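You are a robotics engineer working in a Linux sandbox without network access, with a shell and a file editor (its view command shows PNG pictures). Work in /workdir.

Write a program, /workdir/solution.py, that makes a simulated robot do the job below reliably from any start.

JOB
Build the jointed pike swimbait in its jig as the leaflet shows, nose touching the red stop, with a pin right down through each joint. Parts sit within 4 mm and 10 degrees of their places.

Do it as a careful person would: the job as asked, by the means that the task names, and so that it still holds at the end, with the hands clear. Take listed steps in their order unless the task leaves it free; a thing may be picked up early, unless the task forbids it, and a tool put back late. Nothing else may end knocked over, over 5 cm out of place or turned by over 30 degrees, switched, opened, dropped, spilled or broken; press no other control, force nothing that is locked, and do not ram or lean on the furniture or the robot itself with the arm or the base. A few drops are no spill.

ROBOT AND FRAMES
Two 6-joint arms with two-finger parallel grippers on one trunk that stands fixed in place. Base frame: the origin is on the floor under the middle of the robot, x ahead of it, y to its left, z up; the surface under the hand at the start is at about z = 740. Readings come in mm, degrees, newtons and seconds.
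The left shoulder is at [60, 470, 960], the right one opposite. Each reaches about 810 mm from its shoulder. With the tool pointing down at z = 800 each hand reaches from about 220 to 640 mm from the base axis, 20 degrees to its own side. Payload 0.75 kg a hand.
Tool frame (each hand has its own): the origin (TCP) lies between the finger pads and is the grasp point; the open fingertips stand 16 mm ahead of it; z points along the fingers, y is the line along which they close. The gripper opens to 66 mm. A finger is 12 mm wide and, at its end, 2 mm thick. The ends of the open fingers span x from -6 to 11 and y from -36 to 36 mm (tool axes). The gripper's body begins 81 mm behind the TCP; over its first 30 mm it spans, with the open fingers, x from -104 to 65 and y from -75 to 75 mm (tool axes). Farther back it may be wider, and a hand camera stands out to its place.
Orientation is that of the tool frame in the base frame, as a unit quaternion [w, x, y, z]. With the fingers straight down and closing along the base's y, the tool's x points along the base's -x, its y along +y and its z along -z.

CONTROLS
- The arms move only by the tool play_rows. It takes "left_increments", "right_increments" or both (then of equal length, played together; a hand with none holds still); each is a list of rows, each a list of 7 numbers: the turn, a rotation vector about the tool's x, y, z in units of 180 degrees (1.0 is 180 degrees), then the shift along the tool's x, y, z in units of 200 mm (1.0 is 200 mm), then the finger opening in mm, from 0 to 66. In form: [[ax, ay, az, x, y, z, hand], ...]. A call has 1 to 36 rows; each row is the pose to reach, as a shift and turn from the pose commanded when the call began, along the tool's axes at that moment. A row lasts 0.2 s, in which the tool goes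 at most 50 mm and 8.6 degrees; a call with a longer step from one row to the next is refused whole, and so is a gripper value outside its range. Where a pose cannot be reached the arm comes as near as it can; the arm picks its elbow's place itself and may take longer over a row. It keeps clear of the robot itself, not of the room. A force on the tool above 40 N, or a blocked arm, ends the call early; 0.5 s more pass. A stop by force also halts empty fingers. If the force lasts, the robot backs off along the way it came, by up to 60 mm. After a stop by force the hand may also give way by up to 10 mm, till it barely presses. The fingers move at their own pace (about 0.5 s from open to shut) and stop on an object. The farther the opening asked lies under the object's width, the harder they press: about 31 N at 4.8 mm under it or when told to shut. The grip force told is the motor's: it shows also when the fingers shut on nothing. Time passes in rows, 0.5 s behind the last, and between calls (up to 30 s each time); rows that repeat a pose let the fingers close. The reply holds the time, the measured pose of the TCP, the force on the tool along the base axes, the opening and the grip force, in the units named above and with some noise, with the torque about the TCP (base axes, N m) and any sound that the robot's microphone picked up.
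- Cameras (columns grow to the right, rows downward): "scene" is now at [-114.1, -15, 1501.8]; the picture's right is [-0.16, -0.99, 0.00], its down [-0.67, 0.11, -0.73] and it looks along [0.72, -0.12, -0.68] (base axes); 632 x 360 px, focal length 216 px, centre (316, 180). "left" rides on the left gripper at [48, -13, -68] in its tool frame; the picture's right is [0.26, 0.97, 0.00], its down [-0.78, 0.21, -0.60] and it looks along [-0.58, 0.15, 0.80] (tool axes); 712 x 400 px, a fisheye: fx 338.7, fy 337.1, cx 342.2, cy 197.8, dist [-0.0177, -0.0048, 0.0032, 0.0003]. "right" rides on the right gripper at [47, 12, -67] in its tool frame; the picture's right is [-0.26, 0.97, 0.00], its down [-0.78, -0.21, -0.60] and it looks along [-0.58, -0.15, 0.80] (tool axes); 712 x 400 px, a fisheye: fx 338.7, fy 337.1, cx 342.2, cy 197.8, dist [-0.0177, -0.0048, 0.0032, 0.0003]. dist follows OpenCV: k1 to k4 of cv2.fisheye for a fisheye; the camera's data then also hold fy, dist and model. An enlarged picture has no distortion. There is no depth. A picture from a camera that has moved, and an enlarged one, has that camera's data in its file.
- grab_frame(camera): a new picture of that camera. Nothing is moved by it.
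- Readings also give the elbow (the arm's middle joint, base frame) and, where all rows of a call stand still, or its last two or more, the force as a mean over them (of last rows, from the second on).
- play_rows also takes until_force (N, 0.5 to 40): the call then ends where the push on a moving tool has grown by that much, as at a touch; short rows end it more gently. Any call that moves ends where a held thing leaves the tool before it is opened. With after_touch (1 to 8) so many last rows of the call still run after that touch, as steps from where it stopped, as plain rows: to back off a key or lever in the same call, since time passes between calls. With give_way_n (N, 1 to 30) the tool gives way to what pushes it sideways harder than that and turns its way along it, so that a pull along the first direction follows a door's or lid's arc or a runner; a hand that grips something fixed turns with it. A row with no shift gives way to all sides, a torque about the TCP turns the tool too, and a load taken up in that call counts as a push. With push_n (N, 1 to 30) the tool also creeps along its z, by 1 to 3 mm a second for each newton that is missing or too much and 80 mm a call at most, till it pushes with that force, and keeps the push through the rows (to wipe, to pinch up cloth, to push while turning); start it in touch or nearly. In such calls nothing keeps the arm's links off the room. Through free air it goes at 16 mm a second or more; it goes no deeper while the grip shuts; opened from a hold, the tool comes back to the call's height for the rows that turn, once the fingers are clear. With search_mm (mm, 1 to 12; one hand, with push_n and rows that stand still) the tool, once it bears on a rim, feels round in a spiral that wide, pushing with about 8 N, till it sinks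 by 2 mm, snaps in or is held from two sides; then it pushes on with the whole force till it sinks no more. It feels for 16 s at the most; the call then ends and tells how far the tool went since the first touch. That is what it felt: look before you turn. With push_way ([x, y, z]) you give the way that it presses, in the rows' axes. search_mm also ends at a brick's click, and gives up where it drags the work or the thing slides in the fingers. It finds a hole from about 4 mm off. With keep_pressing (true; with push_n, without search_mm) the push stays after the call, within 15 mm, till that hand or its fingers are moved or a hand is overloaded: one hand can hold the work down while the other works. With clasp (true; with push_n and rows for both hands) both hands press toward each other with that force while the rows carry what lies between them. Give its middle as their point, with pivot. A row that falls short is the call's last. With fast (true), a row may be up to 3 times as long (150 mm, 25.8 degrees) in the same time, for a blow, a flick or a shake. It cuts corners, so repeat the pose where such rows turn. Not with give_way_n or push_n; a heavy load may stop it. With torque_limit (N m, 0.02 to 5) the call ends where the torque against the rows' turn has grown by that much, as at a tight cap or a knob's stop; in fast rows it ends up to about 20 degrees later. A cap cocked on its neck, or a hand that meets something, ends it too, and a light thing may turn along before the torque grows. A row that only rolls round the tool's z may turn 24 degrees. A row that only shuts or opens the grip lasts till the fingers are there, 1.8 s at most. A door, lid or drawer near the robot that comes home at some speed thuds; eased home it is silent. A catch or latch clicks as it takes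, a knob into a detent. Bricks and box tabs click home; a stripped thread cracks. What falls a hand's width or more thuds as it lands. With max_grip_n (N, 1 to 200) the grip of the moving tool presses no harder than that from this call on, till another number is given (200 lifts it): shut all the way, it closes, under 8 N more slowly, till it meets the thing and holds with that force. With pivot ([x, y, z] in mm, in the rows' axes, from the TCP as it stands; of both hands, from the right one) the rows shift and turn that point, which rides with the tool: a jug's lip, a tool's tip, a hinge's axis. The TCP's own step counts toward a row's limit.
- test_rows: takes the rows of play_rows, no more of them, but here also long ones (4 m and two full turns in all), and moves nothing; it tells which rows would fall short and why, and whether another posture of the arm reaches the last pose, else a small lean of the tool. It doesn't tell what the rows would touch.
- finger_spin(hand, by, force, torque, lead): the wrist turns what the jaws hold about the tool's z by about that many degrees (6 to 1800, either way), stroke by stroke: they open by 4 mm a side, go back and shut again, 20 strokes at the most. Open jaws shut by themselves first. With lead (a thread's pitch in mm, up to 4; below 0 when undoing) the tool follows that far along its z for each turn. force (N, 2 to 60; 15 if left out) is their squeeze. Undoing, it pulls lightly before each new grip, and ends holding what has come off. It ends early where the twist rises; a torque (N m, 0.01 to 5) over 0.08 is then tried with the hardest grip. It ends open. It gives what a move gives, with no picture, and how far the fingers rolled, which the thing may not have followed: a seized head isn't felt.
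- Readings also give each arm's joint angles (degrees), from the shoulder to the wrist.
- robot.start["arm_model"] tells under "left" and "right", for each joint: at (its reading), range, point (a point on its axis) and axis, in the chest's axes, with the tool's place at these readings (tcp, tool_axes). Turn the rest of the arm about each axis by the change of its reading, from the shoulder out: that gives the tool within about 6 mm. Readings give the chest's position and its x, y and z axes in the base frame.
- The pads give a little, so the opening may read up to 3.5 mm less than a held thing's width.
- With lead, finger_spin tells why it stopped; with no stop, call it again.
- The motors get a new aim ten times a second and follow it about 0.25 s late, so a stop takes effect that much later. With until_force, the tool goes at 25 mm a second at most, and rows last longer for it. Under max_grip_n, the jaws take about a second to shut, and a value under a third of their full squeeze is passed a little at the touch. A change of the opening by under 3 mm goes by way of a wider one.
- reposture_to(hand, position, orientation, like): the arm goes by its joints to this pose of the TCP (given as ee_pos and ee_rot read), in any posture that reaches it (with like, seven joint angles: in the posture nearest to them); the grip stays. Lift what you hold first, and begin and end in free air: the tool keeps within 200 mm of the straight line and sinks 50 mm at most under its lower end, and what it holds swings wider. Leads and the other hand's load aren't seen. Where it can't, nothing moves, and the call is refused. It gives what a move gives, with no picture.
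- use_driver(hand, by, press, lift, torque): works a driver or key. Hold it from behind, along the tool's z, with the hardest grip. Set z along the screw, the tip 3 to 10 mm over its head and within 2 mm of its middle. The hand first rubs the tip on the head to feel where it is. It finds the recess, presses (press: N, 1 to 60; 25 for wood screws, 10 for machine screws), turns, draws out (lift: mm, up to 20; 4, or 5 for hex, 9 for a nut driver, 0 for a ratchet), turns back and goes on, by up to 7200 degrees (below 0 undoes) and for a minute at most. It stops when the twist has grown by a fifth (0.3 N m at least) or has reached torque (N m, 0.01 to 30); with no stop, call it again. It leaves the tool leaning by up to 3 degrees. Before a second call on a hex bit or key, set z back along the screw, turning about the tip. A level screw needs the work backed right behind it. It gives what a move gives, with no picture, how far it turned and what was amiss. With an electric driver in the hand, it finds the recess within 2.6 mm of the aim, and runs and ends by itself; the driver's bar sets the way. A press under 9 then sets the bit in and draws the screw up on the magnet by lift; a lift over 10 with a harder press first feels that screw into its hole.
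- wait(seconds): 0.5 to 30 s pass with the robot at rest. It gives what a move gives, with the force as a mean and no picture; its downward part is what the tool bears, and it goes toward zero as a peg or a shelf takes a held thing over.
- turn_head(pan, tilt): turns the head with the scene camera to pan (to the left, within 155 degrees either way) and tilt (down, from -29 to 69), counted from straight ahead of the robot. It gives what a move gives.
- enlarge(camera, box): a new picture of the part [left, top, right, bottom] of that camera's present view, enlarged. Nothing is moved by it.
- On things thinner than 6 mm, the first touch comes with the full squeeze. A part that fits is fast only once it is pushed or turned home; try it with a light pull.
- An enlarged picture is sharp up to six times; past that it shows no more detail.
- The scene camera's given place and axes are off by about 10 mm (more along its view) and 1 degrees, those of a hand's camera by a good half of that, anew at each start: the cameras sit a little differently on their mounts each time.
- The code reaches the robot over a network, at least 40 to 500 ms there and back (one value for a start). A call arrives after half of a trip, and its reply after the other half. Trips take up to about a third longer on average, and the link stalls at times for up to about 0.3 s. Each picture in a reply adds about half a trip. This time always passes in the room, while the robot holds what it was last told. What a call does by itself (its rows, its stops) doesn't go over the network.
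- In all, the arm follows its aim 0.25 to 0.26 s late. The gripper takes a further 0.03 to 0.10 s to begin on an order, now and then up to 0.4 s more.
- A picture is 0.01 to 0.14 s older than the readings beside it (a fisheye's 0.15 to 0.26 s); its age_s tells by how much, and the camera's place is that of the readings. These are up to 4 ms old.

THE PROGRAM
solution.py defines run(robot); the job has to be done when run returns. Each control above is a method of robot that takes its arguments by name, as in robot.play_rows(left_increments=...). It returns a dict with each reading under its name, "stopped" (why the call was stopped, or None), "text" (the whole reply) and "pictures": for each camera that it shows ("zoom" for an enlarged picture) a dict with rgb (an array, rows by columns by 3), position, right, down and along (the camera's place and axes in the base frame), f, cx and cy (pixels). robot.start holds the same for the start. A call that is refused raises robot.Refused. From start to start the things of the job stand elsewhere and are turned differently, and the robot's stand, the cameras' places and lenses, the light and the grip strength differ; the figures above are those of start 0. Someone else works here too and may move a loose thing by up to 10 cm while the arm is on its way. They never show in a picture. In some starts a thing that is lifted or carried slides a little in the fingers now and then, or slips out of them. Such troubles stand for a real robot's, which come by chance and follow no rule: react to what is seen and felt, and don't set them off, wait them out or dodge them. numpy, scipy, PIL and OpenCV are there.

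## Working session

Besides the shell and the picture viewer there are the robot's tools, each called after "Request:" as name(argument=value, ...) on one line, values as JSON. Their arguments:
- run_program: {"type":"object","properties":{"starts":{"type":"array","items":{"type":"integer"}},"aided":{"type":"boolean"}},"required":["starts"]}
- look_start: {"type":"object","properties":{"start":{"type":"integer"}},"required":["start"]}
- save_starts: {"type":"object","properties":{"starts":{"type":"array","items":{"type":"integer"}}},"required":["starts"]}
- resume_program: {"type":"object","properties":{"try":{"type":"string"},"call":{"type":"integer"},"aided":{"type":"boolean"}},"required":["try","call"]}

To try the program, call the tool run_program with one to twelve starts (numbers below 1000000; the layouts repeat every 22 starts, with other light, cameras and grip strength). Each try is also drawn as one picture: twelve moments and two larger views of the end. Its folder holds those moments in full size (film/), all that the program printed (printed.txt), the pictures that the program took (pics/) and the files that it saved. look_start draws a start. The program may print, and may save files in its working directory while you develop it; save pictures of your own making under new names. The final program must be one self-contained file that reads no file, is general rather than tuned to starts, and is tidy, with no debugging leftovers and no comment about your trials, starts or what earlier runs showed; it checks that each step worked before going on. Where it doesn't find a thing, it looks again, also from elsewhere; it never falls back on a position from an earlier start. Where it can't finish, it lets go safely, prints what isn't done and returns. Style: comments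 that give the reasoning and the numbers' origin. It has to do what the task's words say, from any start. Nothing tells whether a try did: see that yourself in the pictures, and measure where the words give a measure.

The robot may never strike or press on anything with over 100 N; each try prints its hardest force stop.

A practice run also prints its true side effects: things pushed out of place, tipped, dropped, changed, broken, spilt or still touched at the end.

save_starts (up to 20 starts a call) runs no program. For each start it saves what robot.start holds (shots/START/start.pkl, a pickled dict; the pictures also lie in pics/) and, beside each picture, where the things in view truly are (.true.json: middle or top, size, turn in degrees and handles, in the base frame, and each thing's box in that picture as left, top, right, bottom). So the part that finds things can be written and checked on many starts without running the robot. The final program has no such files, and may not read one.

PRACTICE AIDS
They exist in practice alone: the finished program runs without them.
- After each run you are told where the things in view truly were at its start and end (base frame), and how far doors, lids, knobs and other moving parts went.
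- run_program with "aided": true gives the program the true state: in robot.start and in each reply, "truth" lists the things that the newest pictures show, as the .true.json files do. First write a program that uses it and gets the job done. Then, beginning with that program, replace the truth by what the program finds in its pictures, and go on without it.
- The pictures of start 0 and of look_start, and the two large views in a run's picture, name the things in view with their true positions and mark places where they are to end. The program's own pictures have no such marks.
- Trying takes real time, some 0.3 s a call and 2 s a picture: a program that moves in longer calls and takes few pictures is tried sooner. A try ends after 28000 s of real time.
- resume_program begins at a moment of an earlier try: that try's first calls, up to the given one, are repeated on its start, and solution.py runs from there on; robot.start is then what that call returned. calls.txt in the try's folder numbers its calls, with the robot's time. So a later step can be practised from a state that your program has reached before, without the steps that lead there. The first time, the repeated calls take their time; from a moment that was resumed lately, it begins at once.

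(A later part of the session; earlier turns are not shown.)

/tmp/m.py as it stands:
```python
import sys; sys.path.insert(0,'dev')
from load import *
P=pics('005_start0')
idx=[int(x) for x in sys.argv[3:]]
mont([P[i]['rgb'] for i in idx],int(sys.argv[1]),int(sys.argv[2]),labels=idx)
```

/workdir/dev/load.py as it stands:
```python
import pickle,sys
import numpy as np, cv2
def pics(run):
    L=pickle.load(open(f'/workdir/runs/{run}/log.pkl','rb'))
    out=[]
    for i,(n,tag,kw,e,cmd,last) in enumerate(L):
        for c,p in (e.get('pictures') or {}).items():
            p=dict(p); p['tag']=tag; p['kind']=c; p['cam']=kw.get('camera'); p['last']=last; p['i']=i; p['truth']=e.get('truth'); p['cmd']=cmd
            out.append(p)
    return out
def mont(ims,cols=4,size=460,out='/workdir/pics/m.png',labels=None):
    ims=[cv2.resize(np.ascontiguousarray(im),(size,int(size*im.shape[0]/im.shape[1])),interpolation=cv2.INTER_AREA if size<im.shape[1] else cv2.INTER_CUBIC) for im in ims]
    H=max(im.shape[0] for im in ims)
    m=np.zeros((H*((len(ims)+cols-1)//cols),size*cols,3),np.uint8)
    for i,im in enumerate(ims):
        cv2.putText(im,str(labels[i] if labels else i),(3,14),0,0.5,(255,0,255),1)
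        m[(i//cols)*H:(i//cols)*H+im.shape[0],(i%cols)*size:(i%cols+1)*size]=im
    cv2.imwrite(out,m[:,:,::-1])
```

View /workdir/pics/m.png

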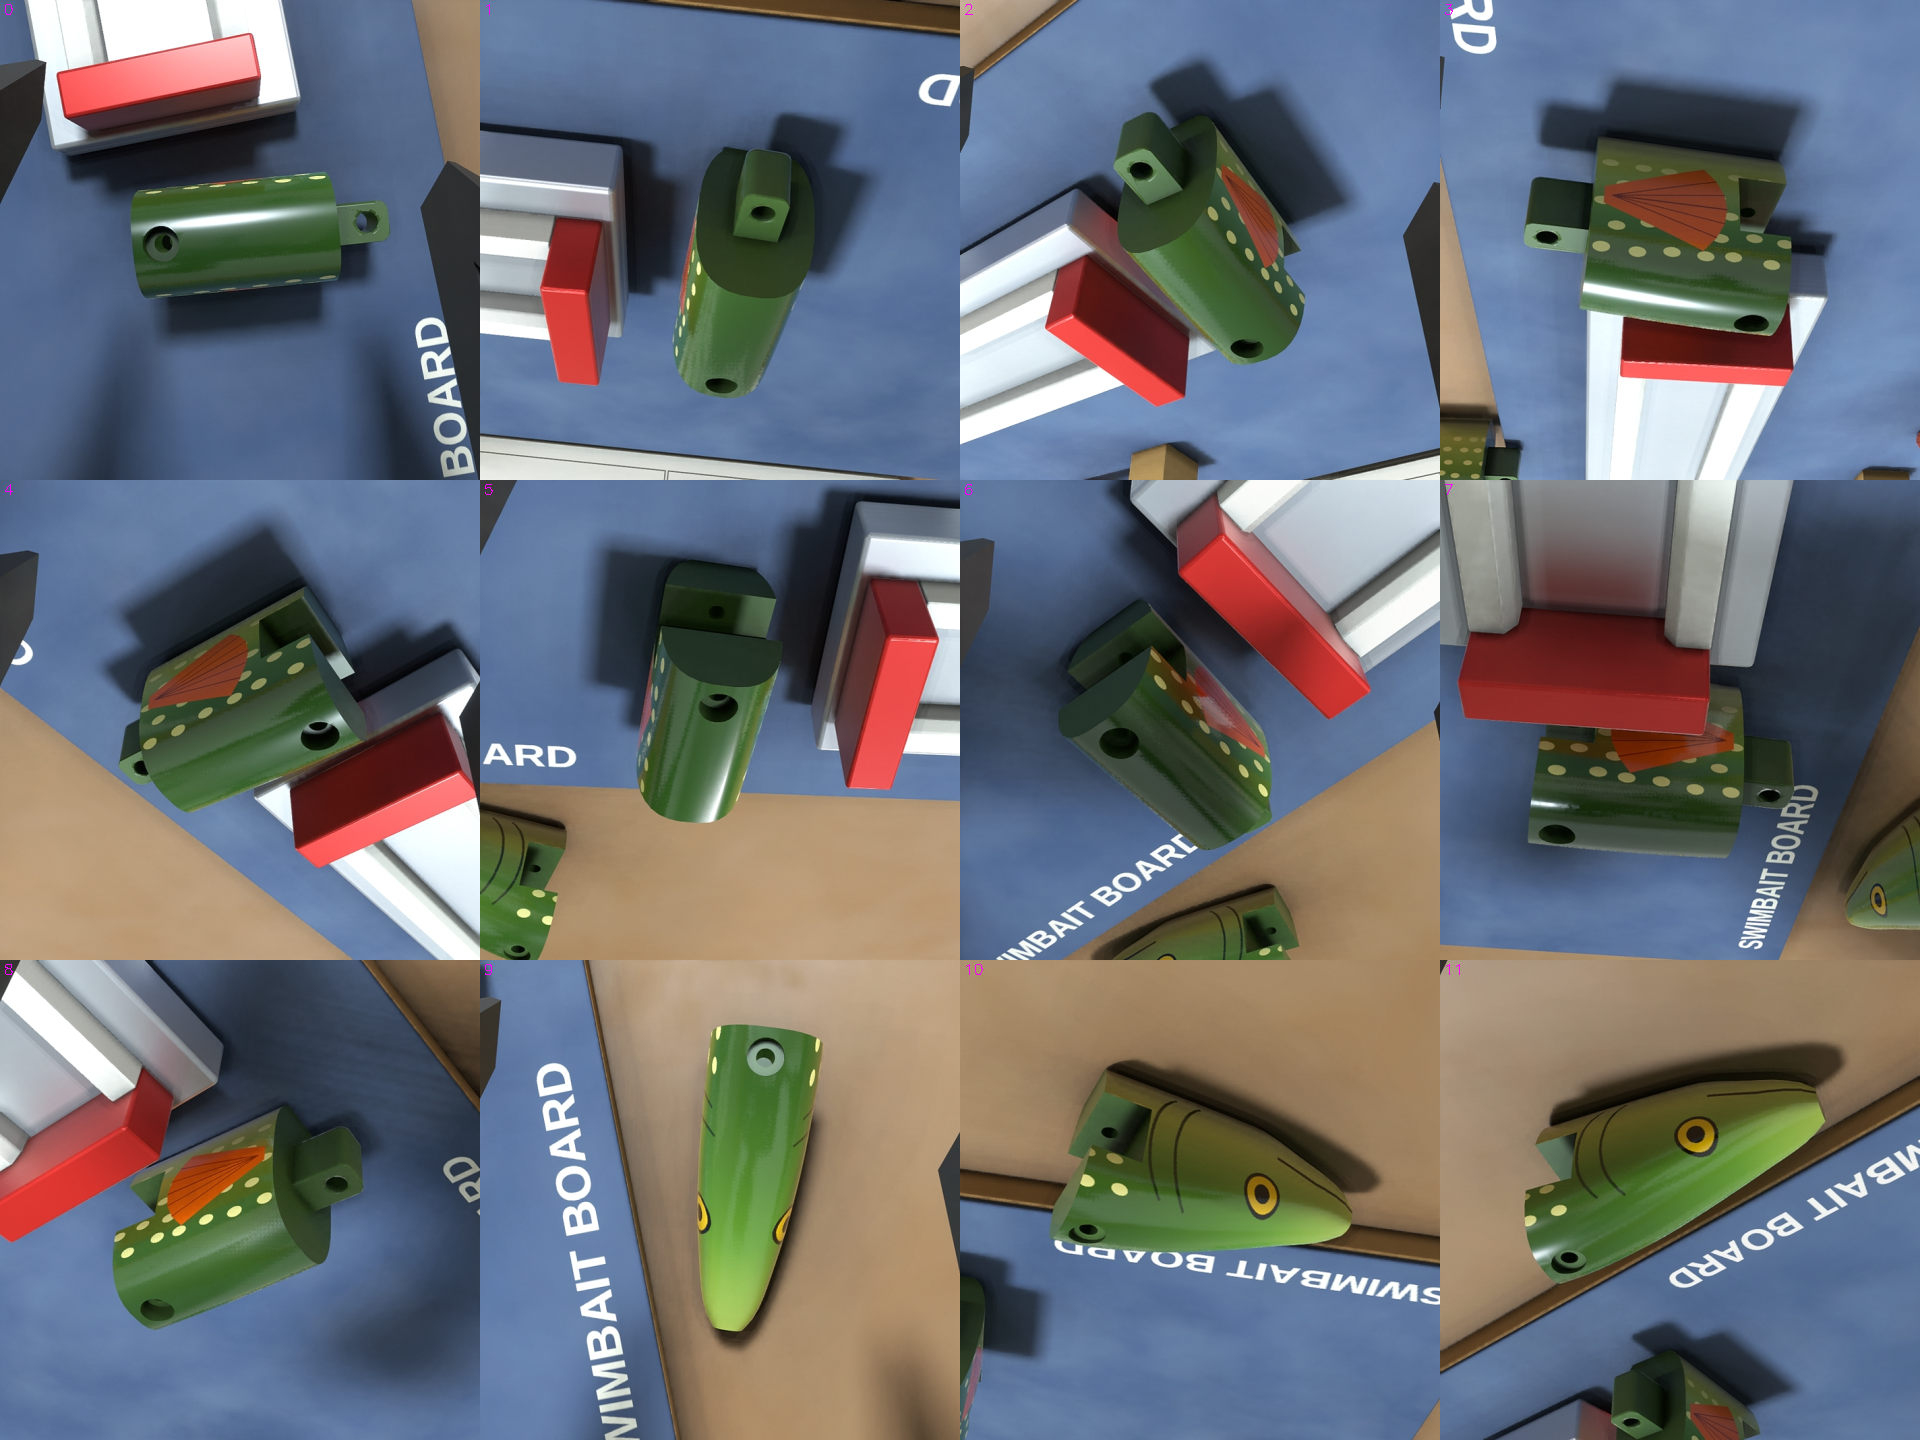

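```bash
cd /workdir; python3 /tmp/m.py 5 390 12 13 14 15 16 17 18 19 20 21 22 23 24 25 26 27 28 29 30 31; cp pics/m.png pics/m1.png;  python3 /tmp/m.py 5 390 32 33 34 35 36 37 38 39 40 41 42 43 44 45 46 47 48 49 50 51; cp pics/m.png pics/m2.png; python3 /tmp/m.py 5 390 52 53 54 55 56 57 58 59 60 61 62 63 64
```

```text
(no output)
```

View /workdir/pics/m1.png

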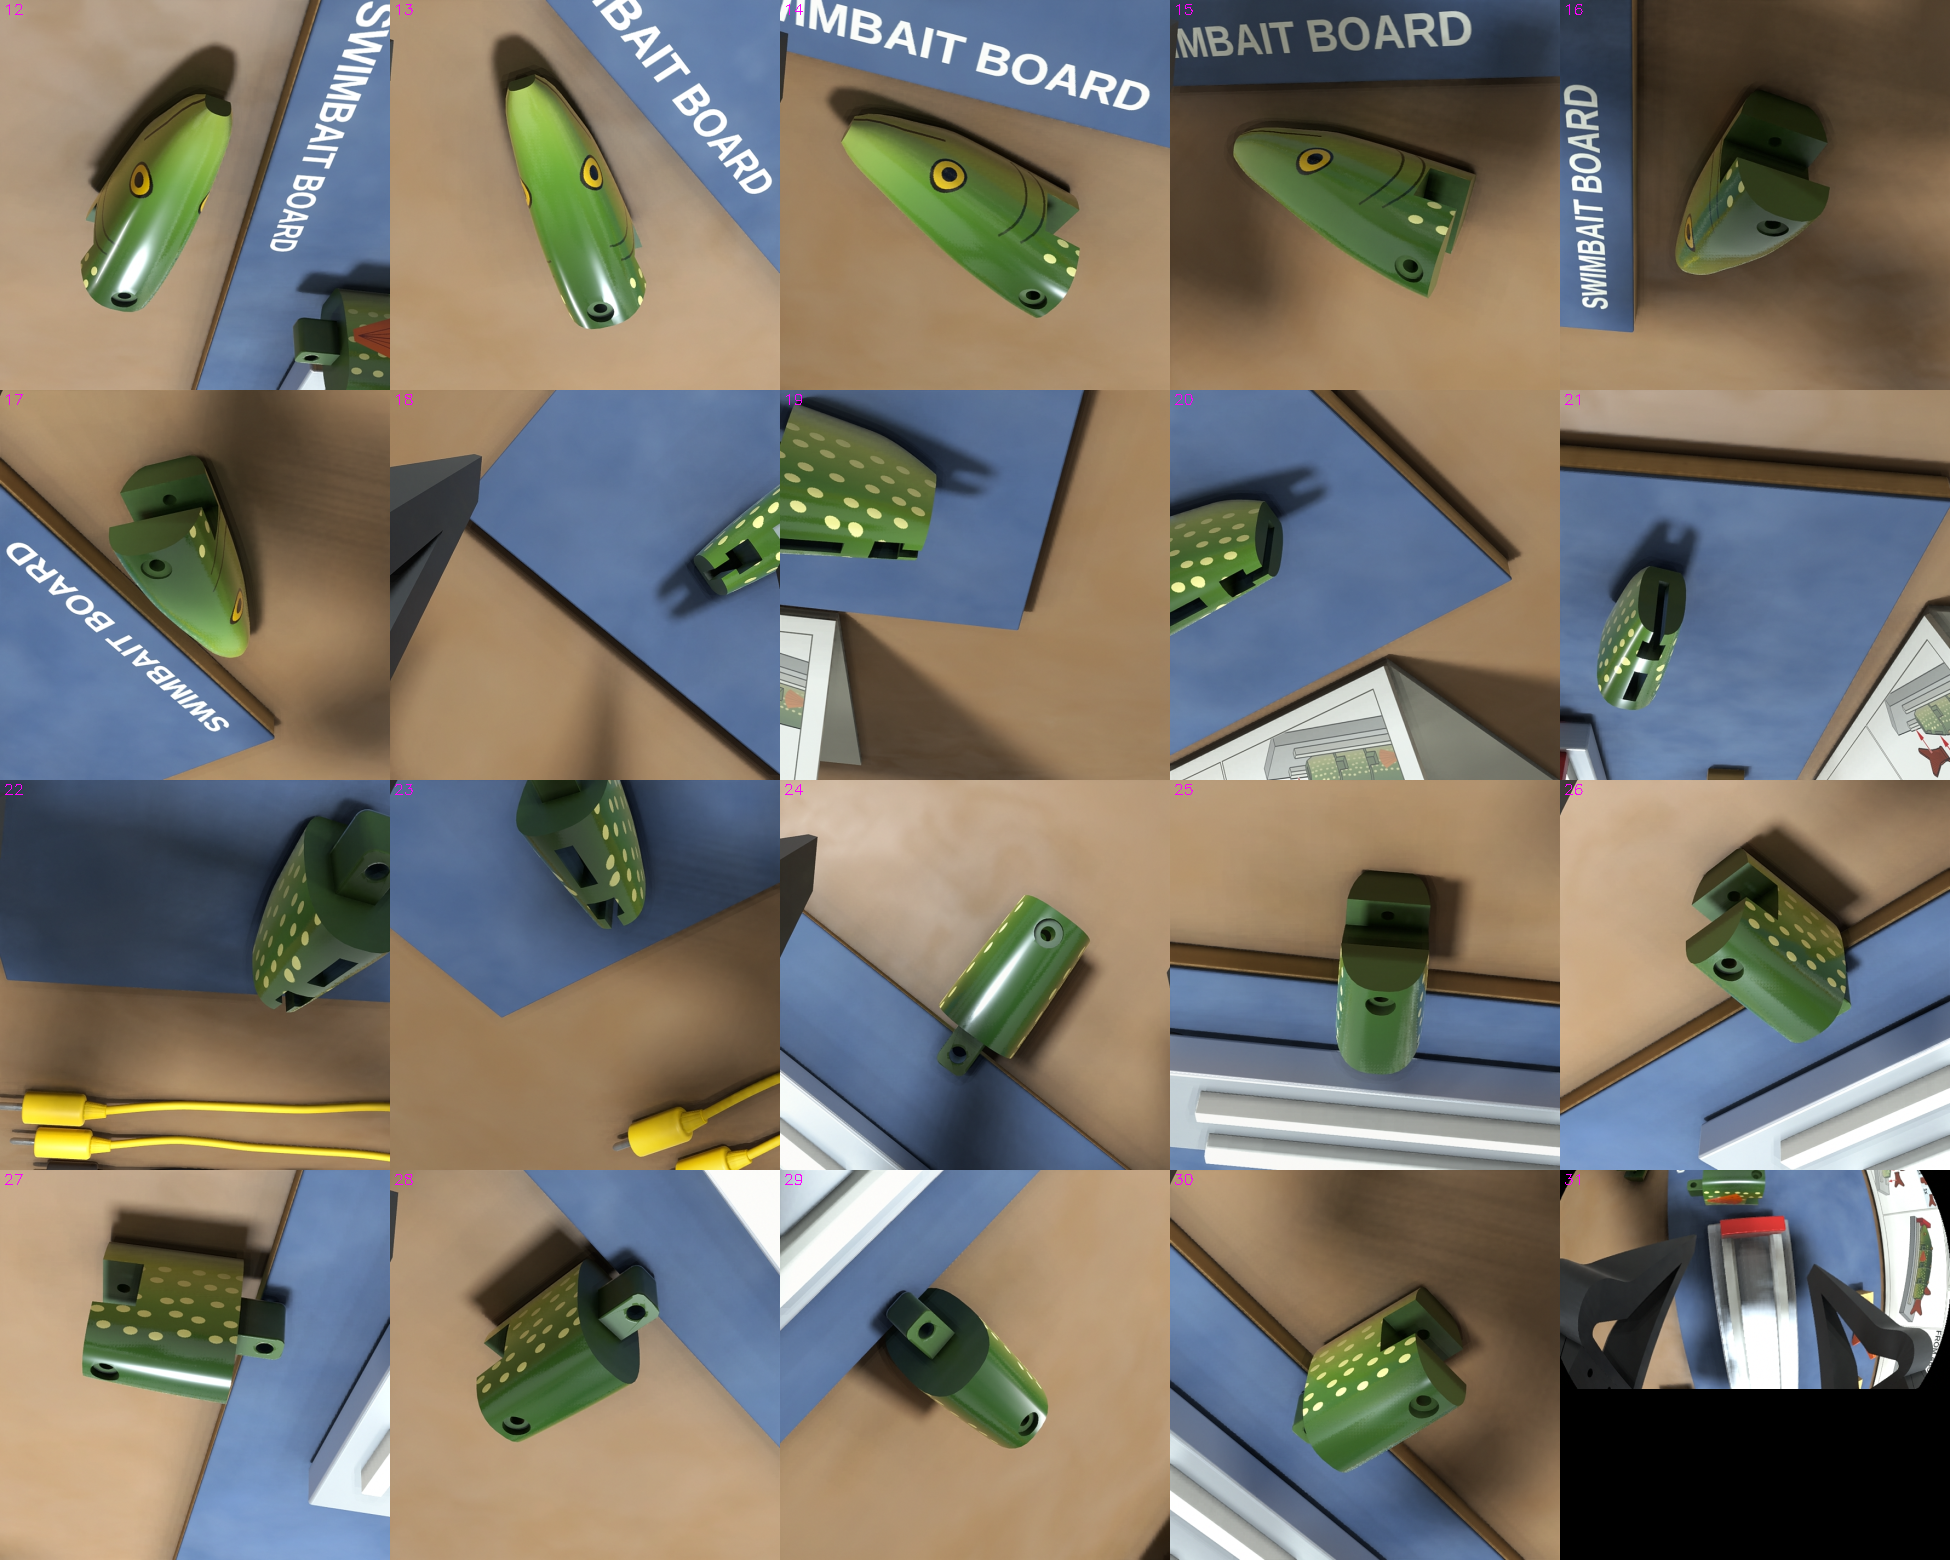

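View /workdir/pics/m2.png

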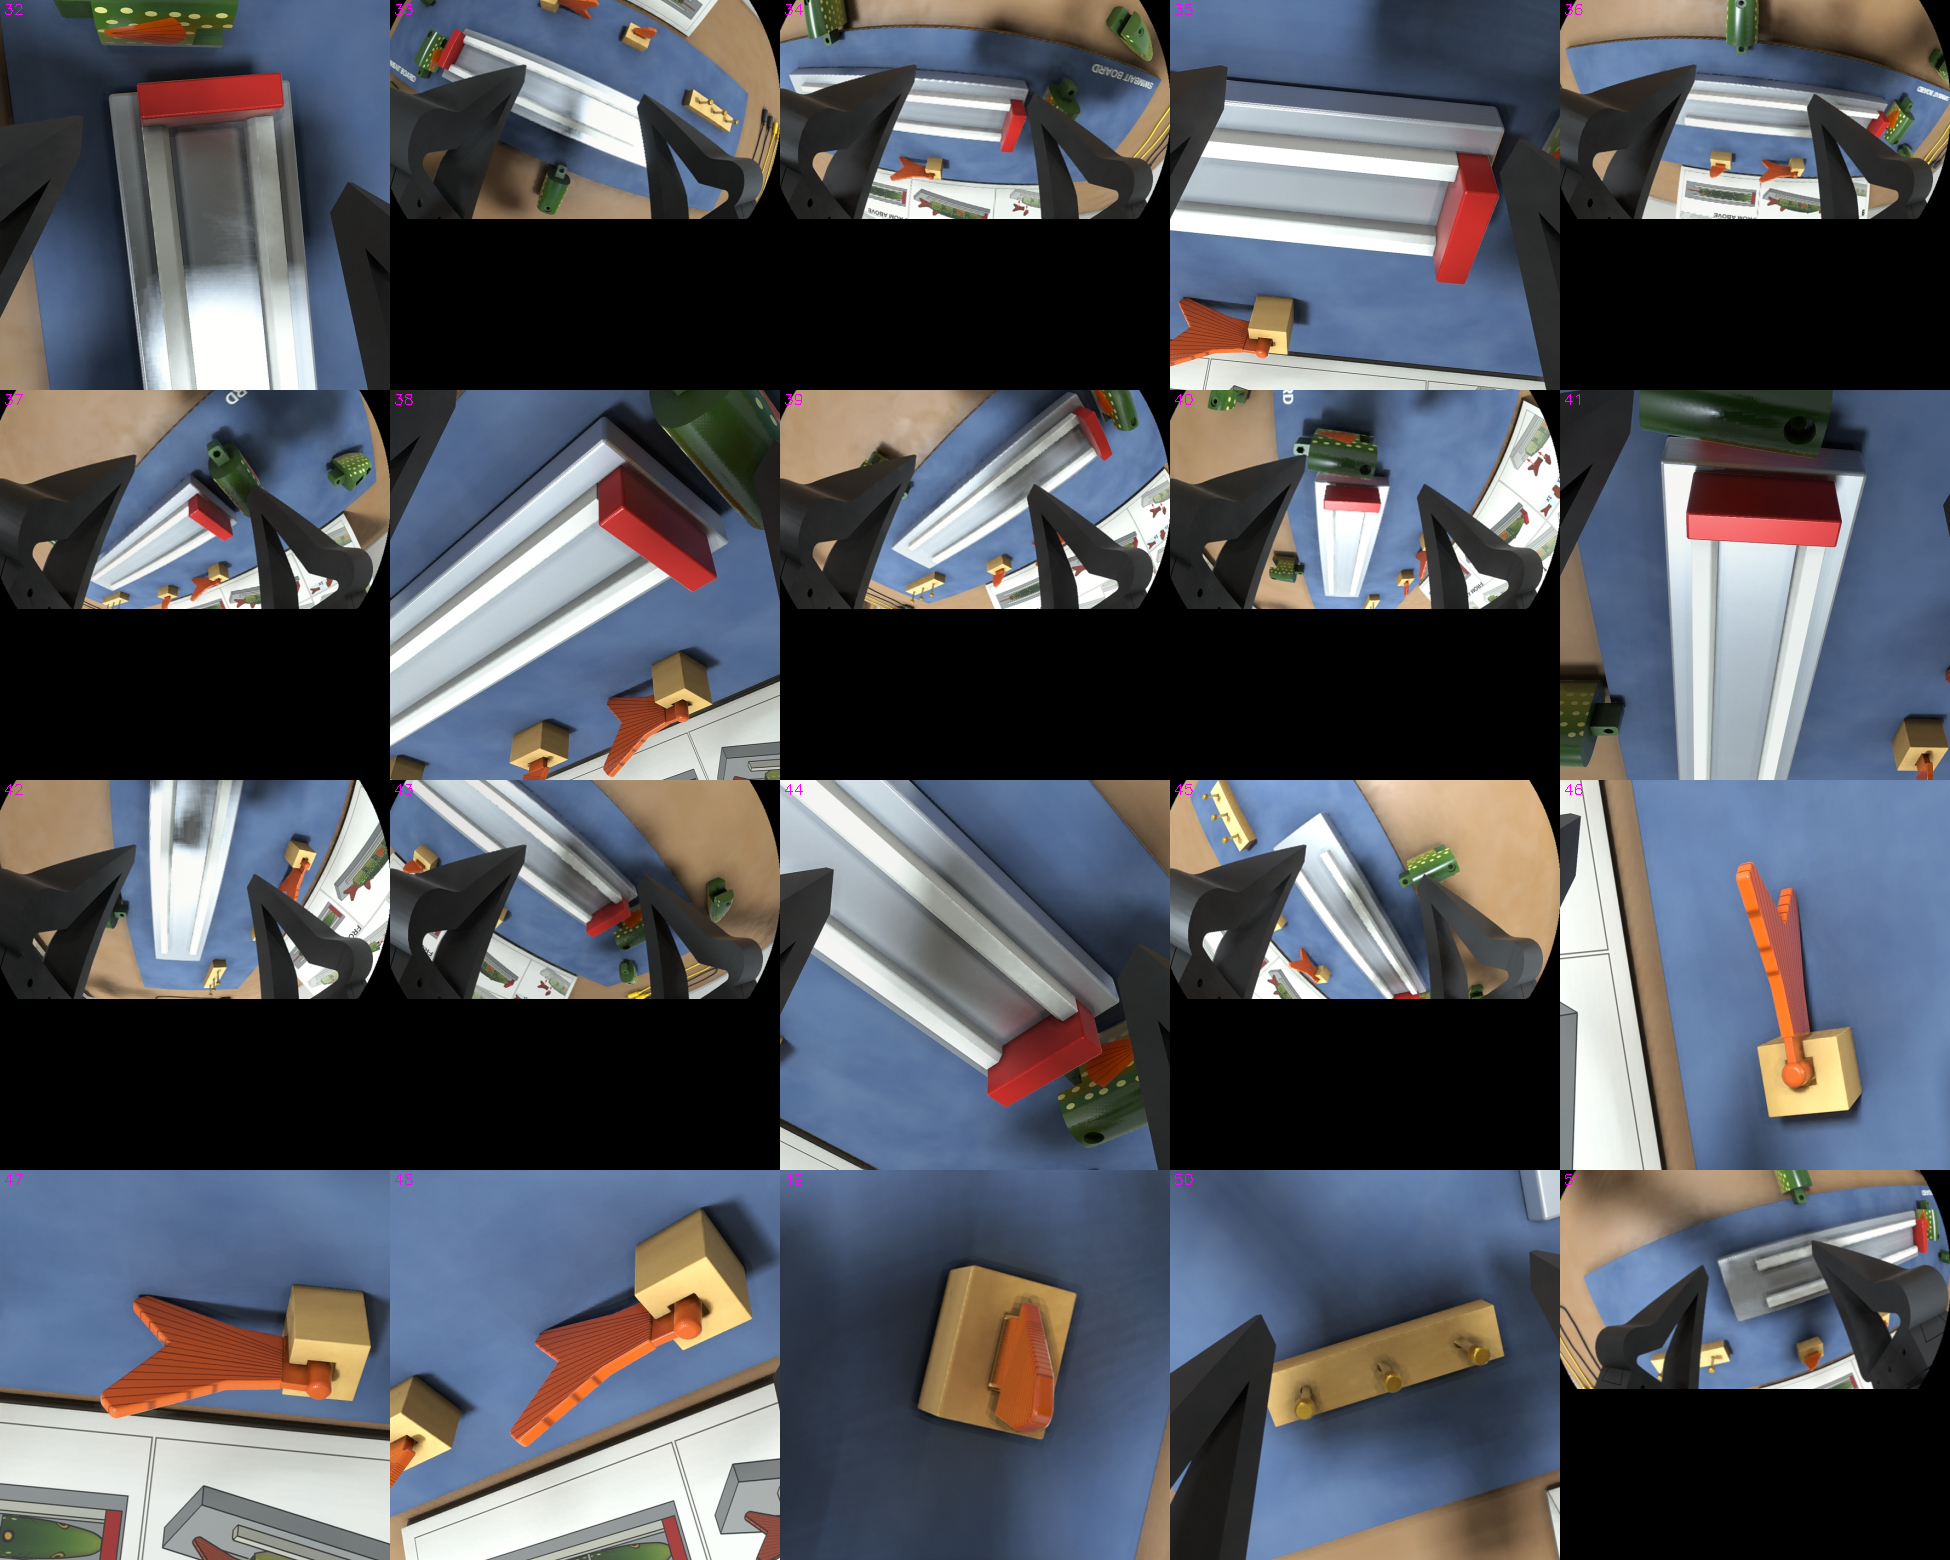

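View /workdir/pics/m.png

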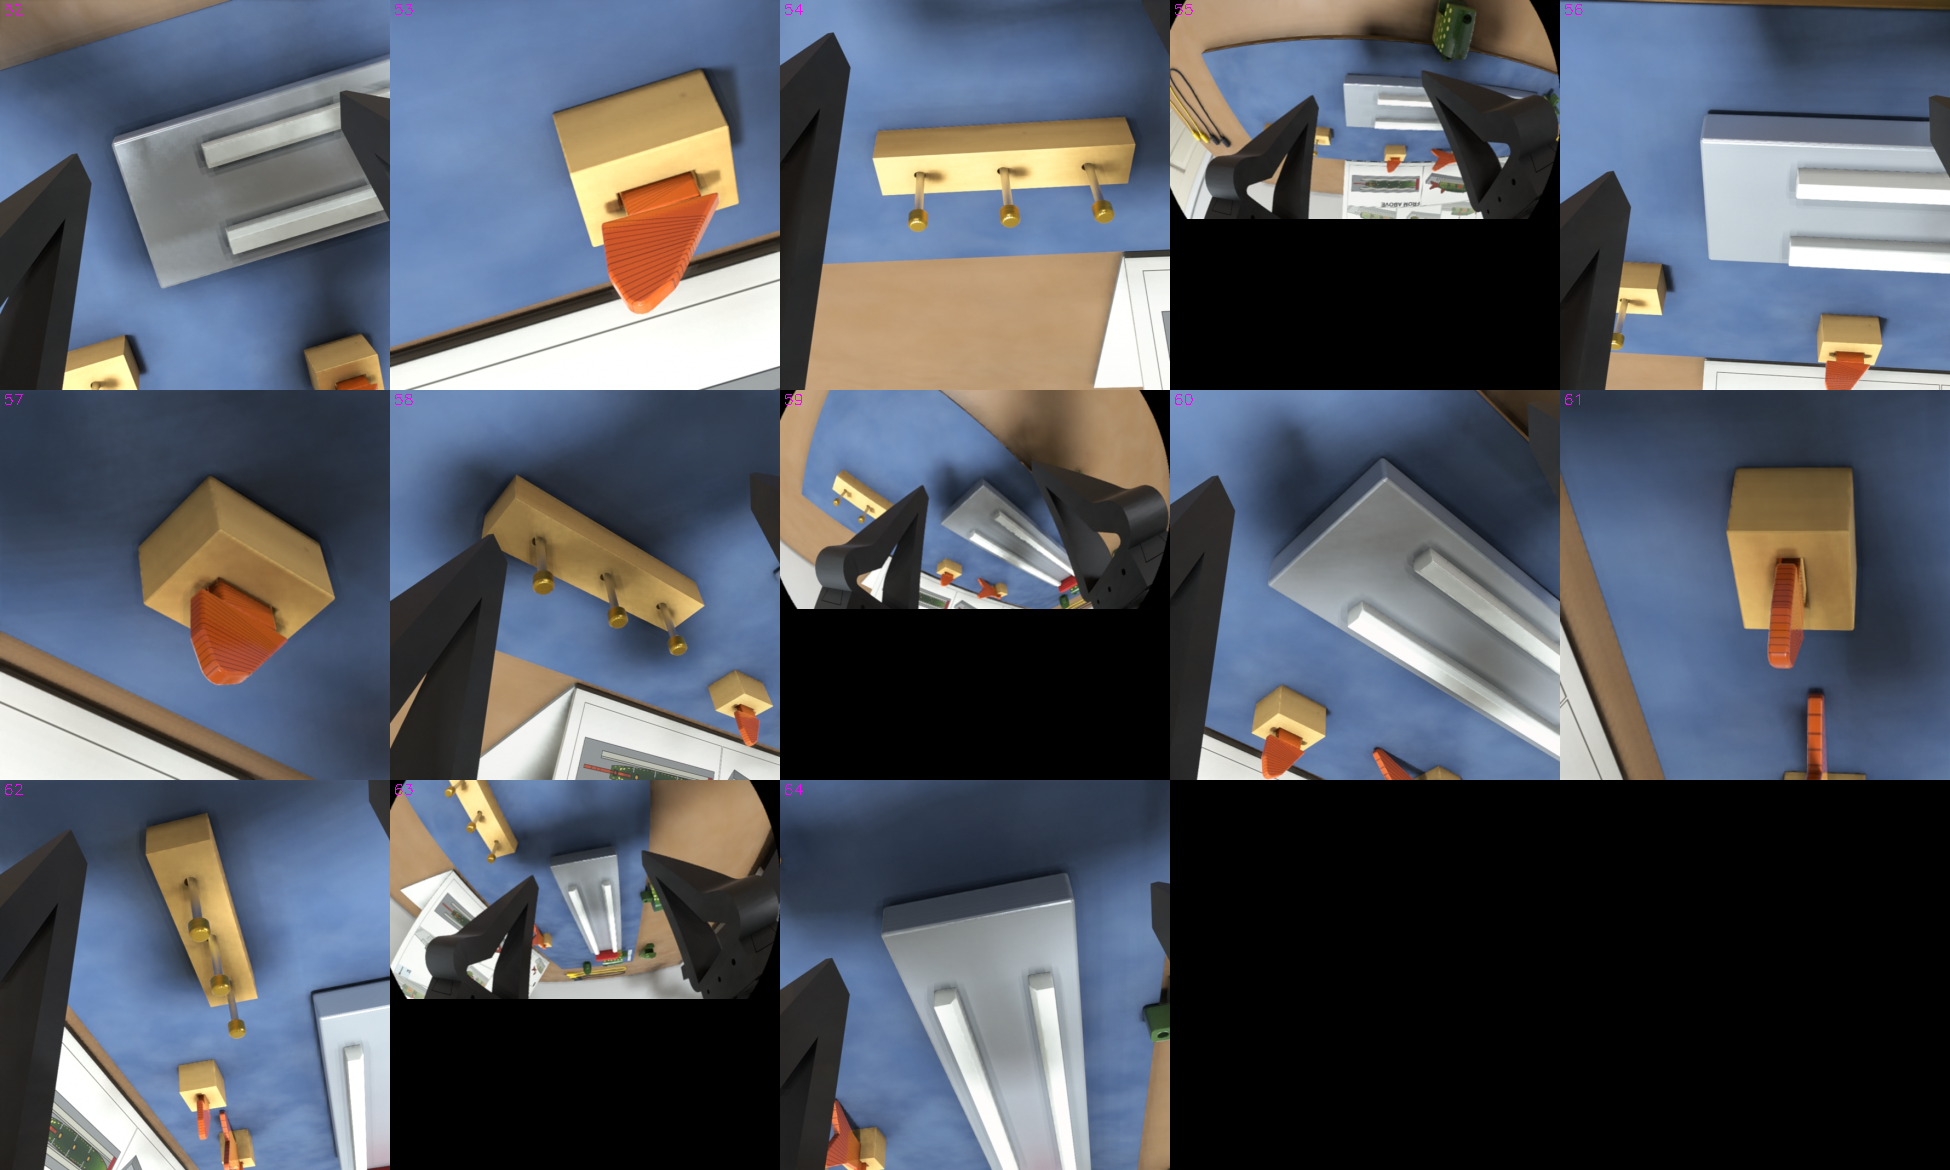

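```bash
cd /workdir; ls runs/004_start0/pics runs/006_start0/pics | head -80; cat > /tmp/m2.py <<'E'
import sys; sys.path.insert(0,'dev')
from load import *
P=pics(sys.argv[1])
print([(i,p['tag'],p['kind']) for i,p in enumerate(P)])
idx=[int(x) for x in sys.argv[4:]] or range(len(P))
mont([P[i]['rgb'] for i in idx],int(sys.argv[2]),int(sys.argv[3]),labels=list(idx))
E
python3 /tmp/m2.py 006_start0 5 390
```

```text
runs/004_start0/pics:
000_left.json
000_left.png
000_right.json
000_right.png
000_scene.json
000_scene.png
006_left.json
006_left.png
007_zoom.json
007_zoom.png
008_zoom.json
008_zoom.png
009_zoom.json
009_zoom.png
010_zoom.json
010_zoom.png
012_zoom.json
012_zoom.png
013_zoom.json
013_zoom.png
014_zoom.json
014_zoom.png
015_zoom.json
015_zoom.png
019_zoom.json
019_zoom.png
021_zoom.json
021_zoom.png
024_zoom.json
024_zoom.png
026_zoom.json
026_zoom.png
030_zoom.json
030_zoom.png
032_zoom.json
032_zoom.png
034_zoom.json
034_zoom.png
036_zoom.json
036_zoom.png
040_zoom.json
040_zoom.png
043_zoom.json
043_zoom.png
045_zoom.json
045_zoom.png
047_zoom.json
047_zoom.png
051_zoom.json
051_zoom.png
053_zoom.json
053_zoom.png
056_zoom.json
056_zoom.png
058_zoom.json
058_zoom.png

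runs/006_start0/pics:
000_left.json
000_left.png
000_right.json
000_right.png
000_scene.json
000_scene.png
005_zoom.json
005_zoom.png
008_zoom.json
008_zoom.png
012_zoom.json
012_zoom.png
017_zoom.json
017_zoom.png
022_zoom.json
022_zoom.png
025_zoom.json
025_zoom.png
027_zoom.json
027_zoom.png
029_zoom.json
[(0, 'hand', 'zoom'), (1, 'hand', 'zoom'), (2, 'hand', 'zoom'), (3, 'hand', 'zoom'), (4, 'fingers66', 'zoom'), (5, 'fingers30', 'zoom'), (6, 'fingers8', 'zoom'), (7, 'fingers0', 'zoom')]
```

View /workdir/pics/m.png

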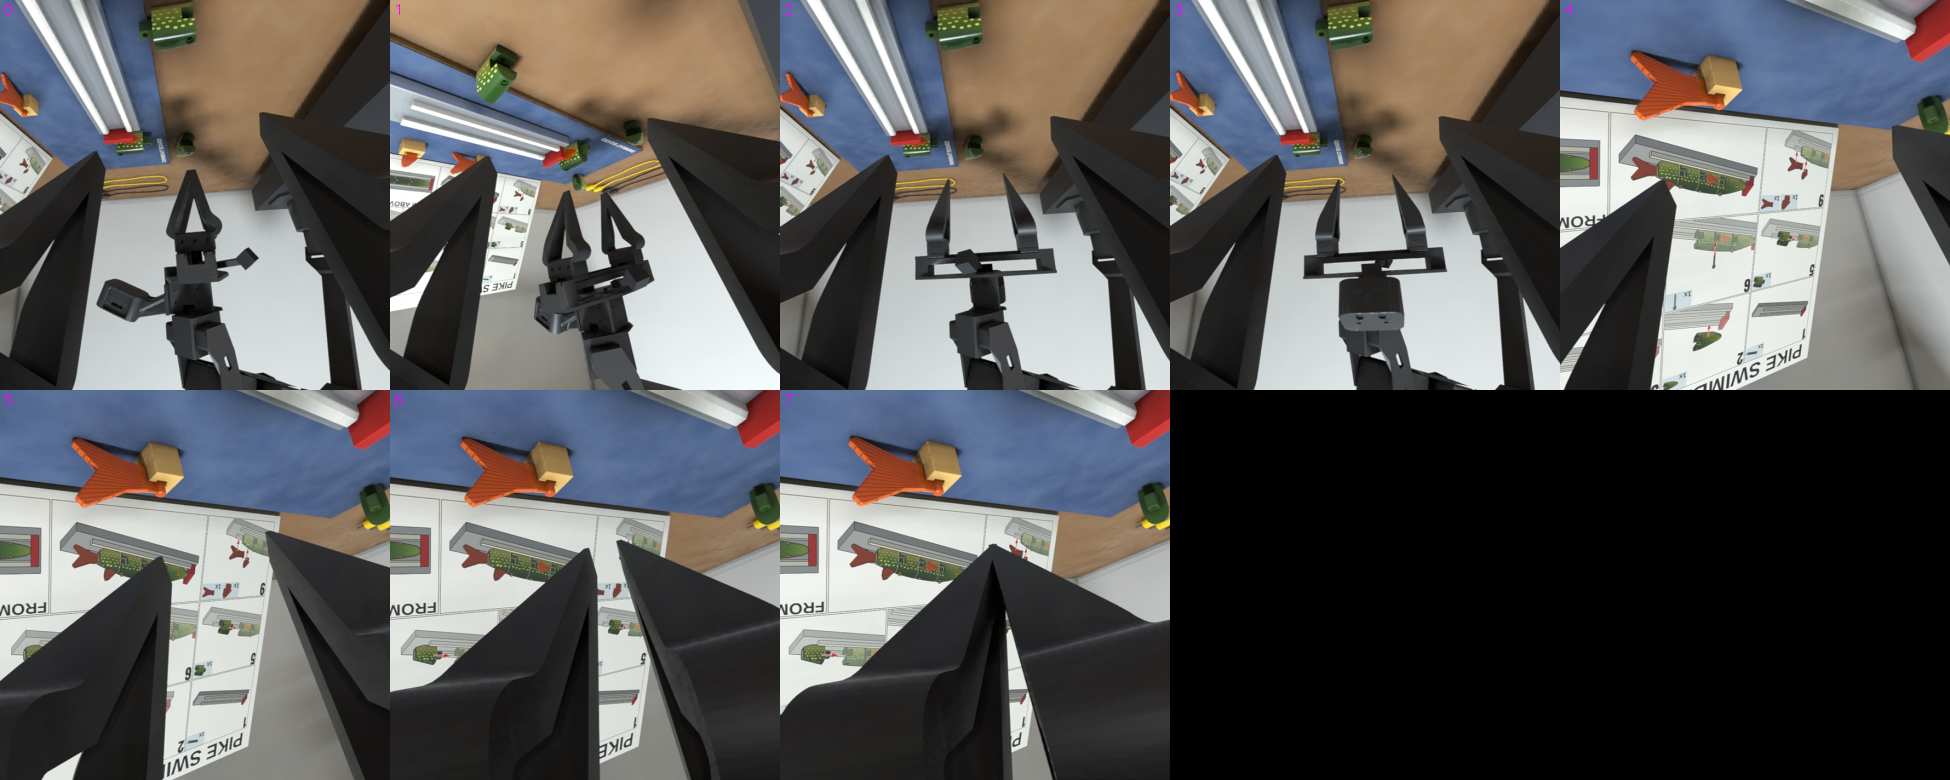

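```bash
cd /workdir; cat > /tmp/m3.py <<'E'
import sys; sys.path.insert(0,'dev')
from load import *
ims=[pickle.load(open(f'shots/{s}/start.pkl','rb'))['pictures']['left']['rgb'] for s in range(20)]
mont(ims,4,480)
E
python3 /tmp/m3.py
```

```text
(no output)
```

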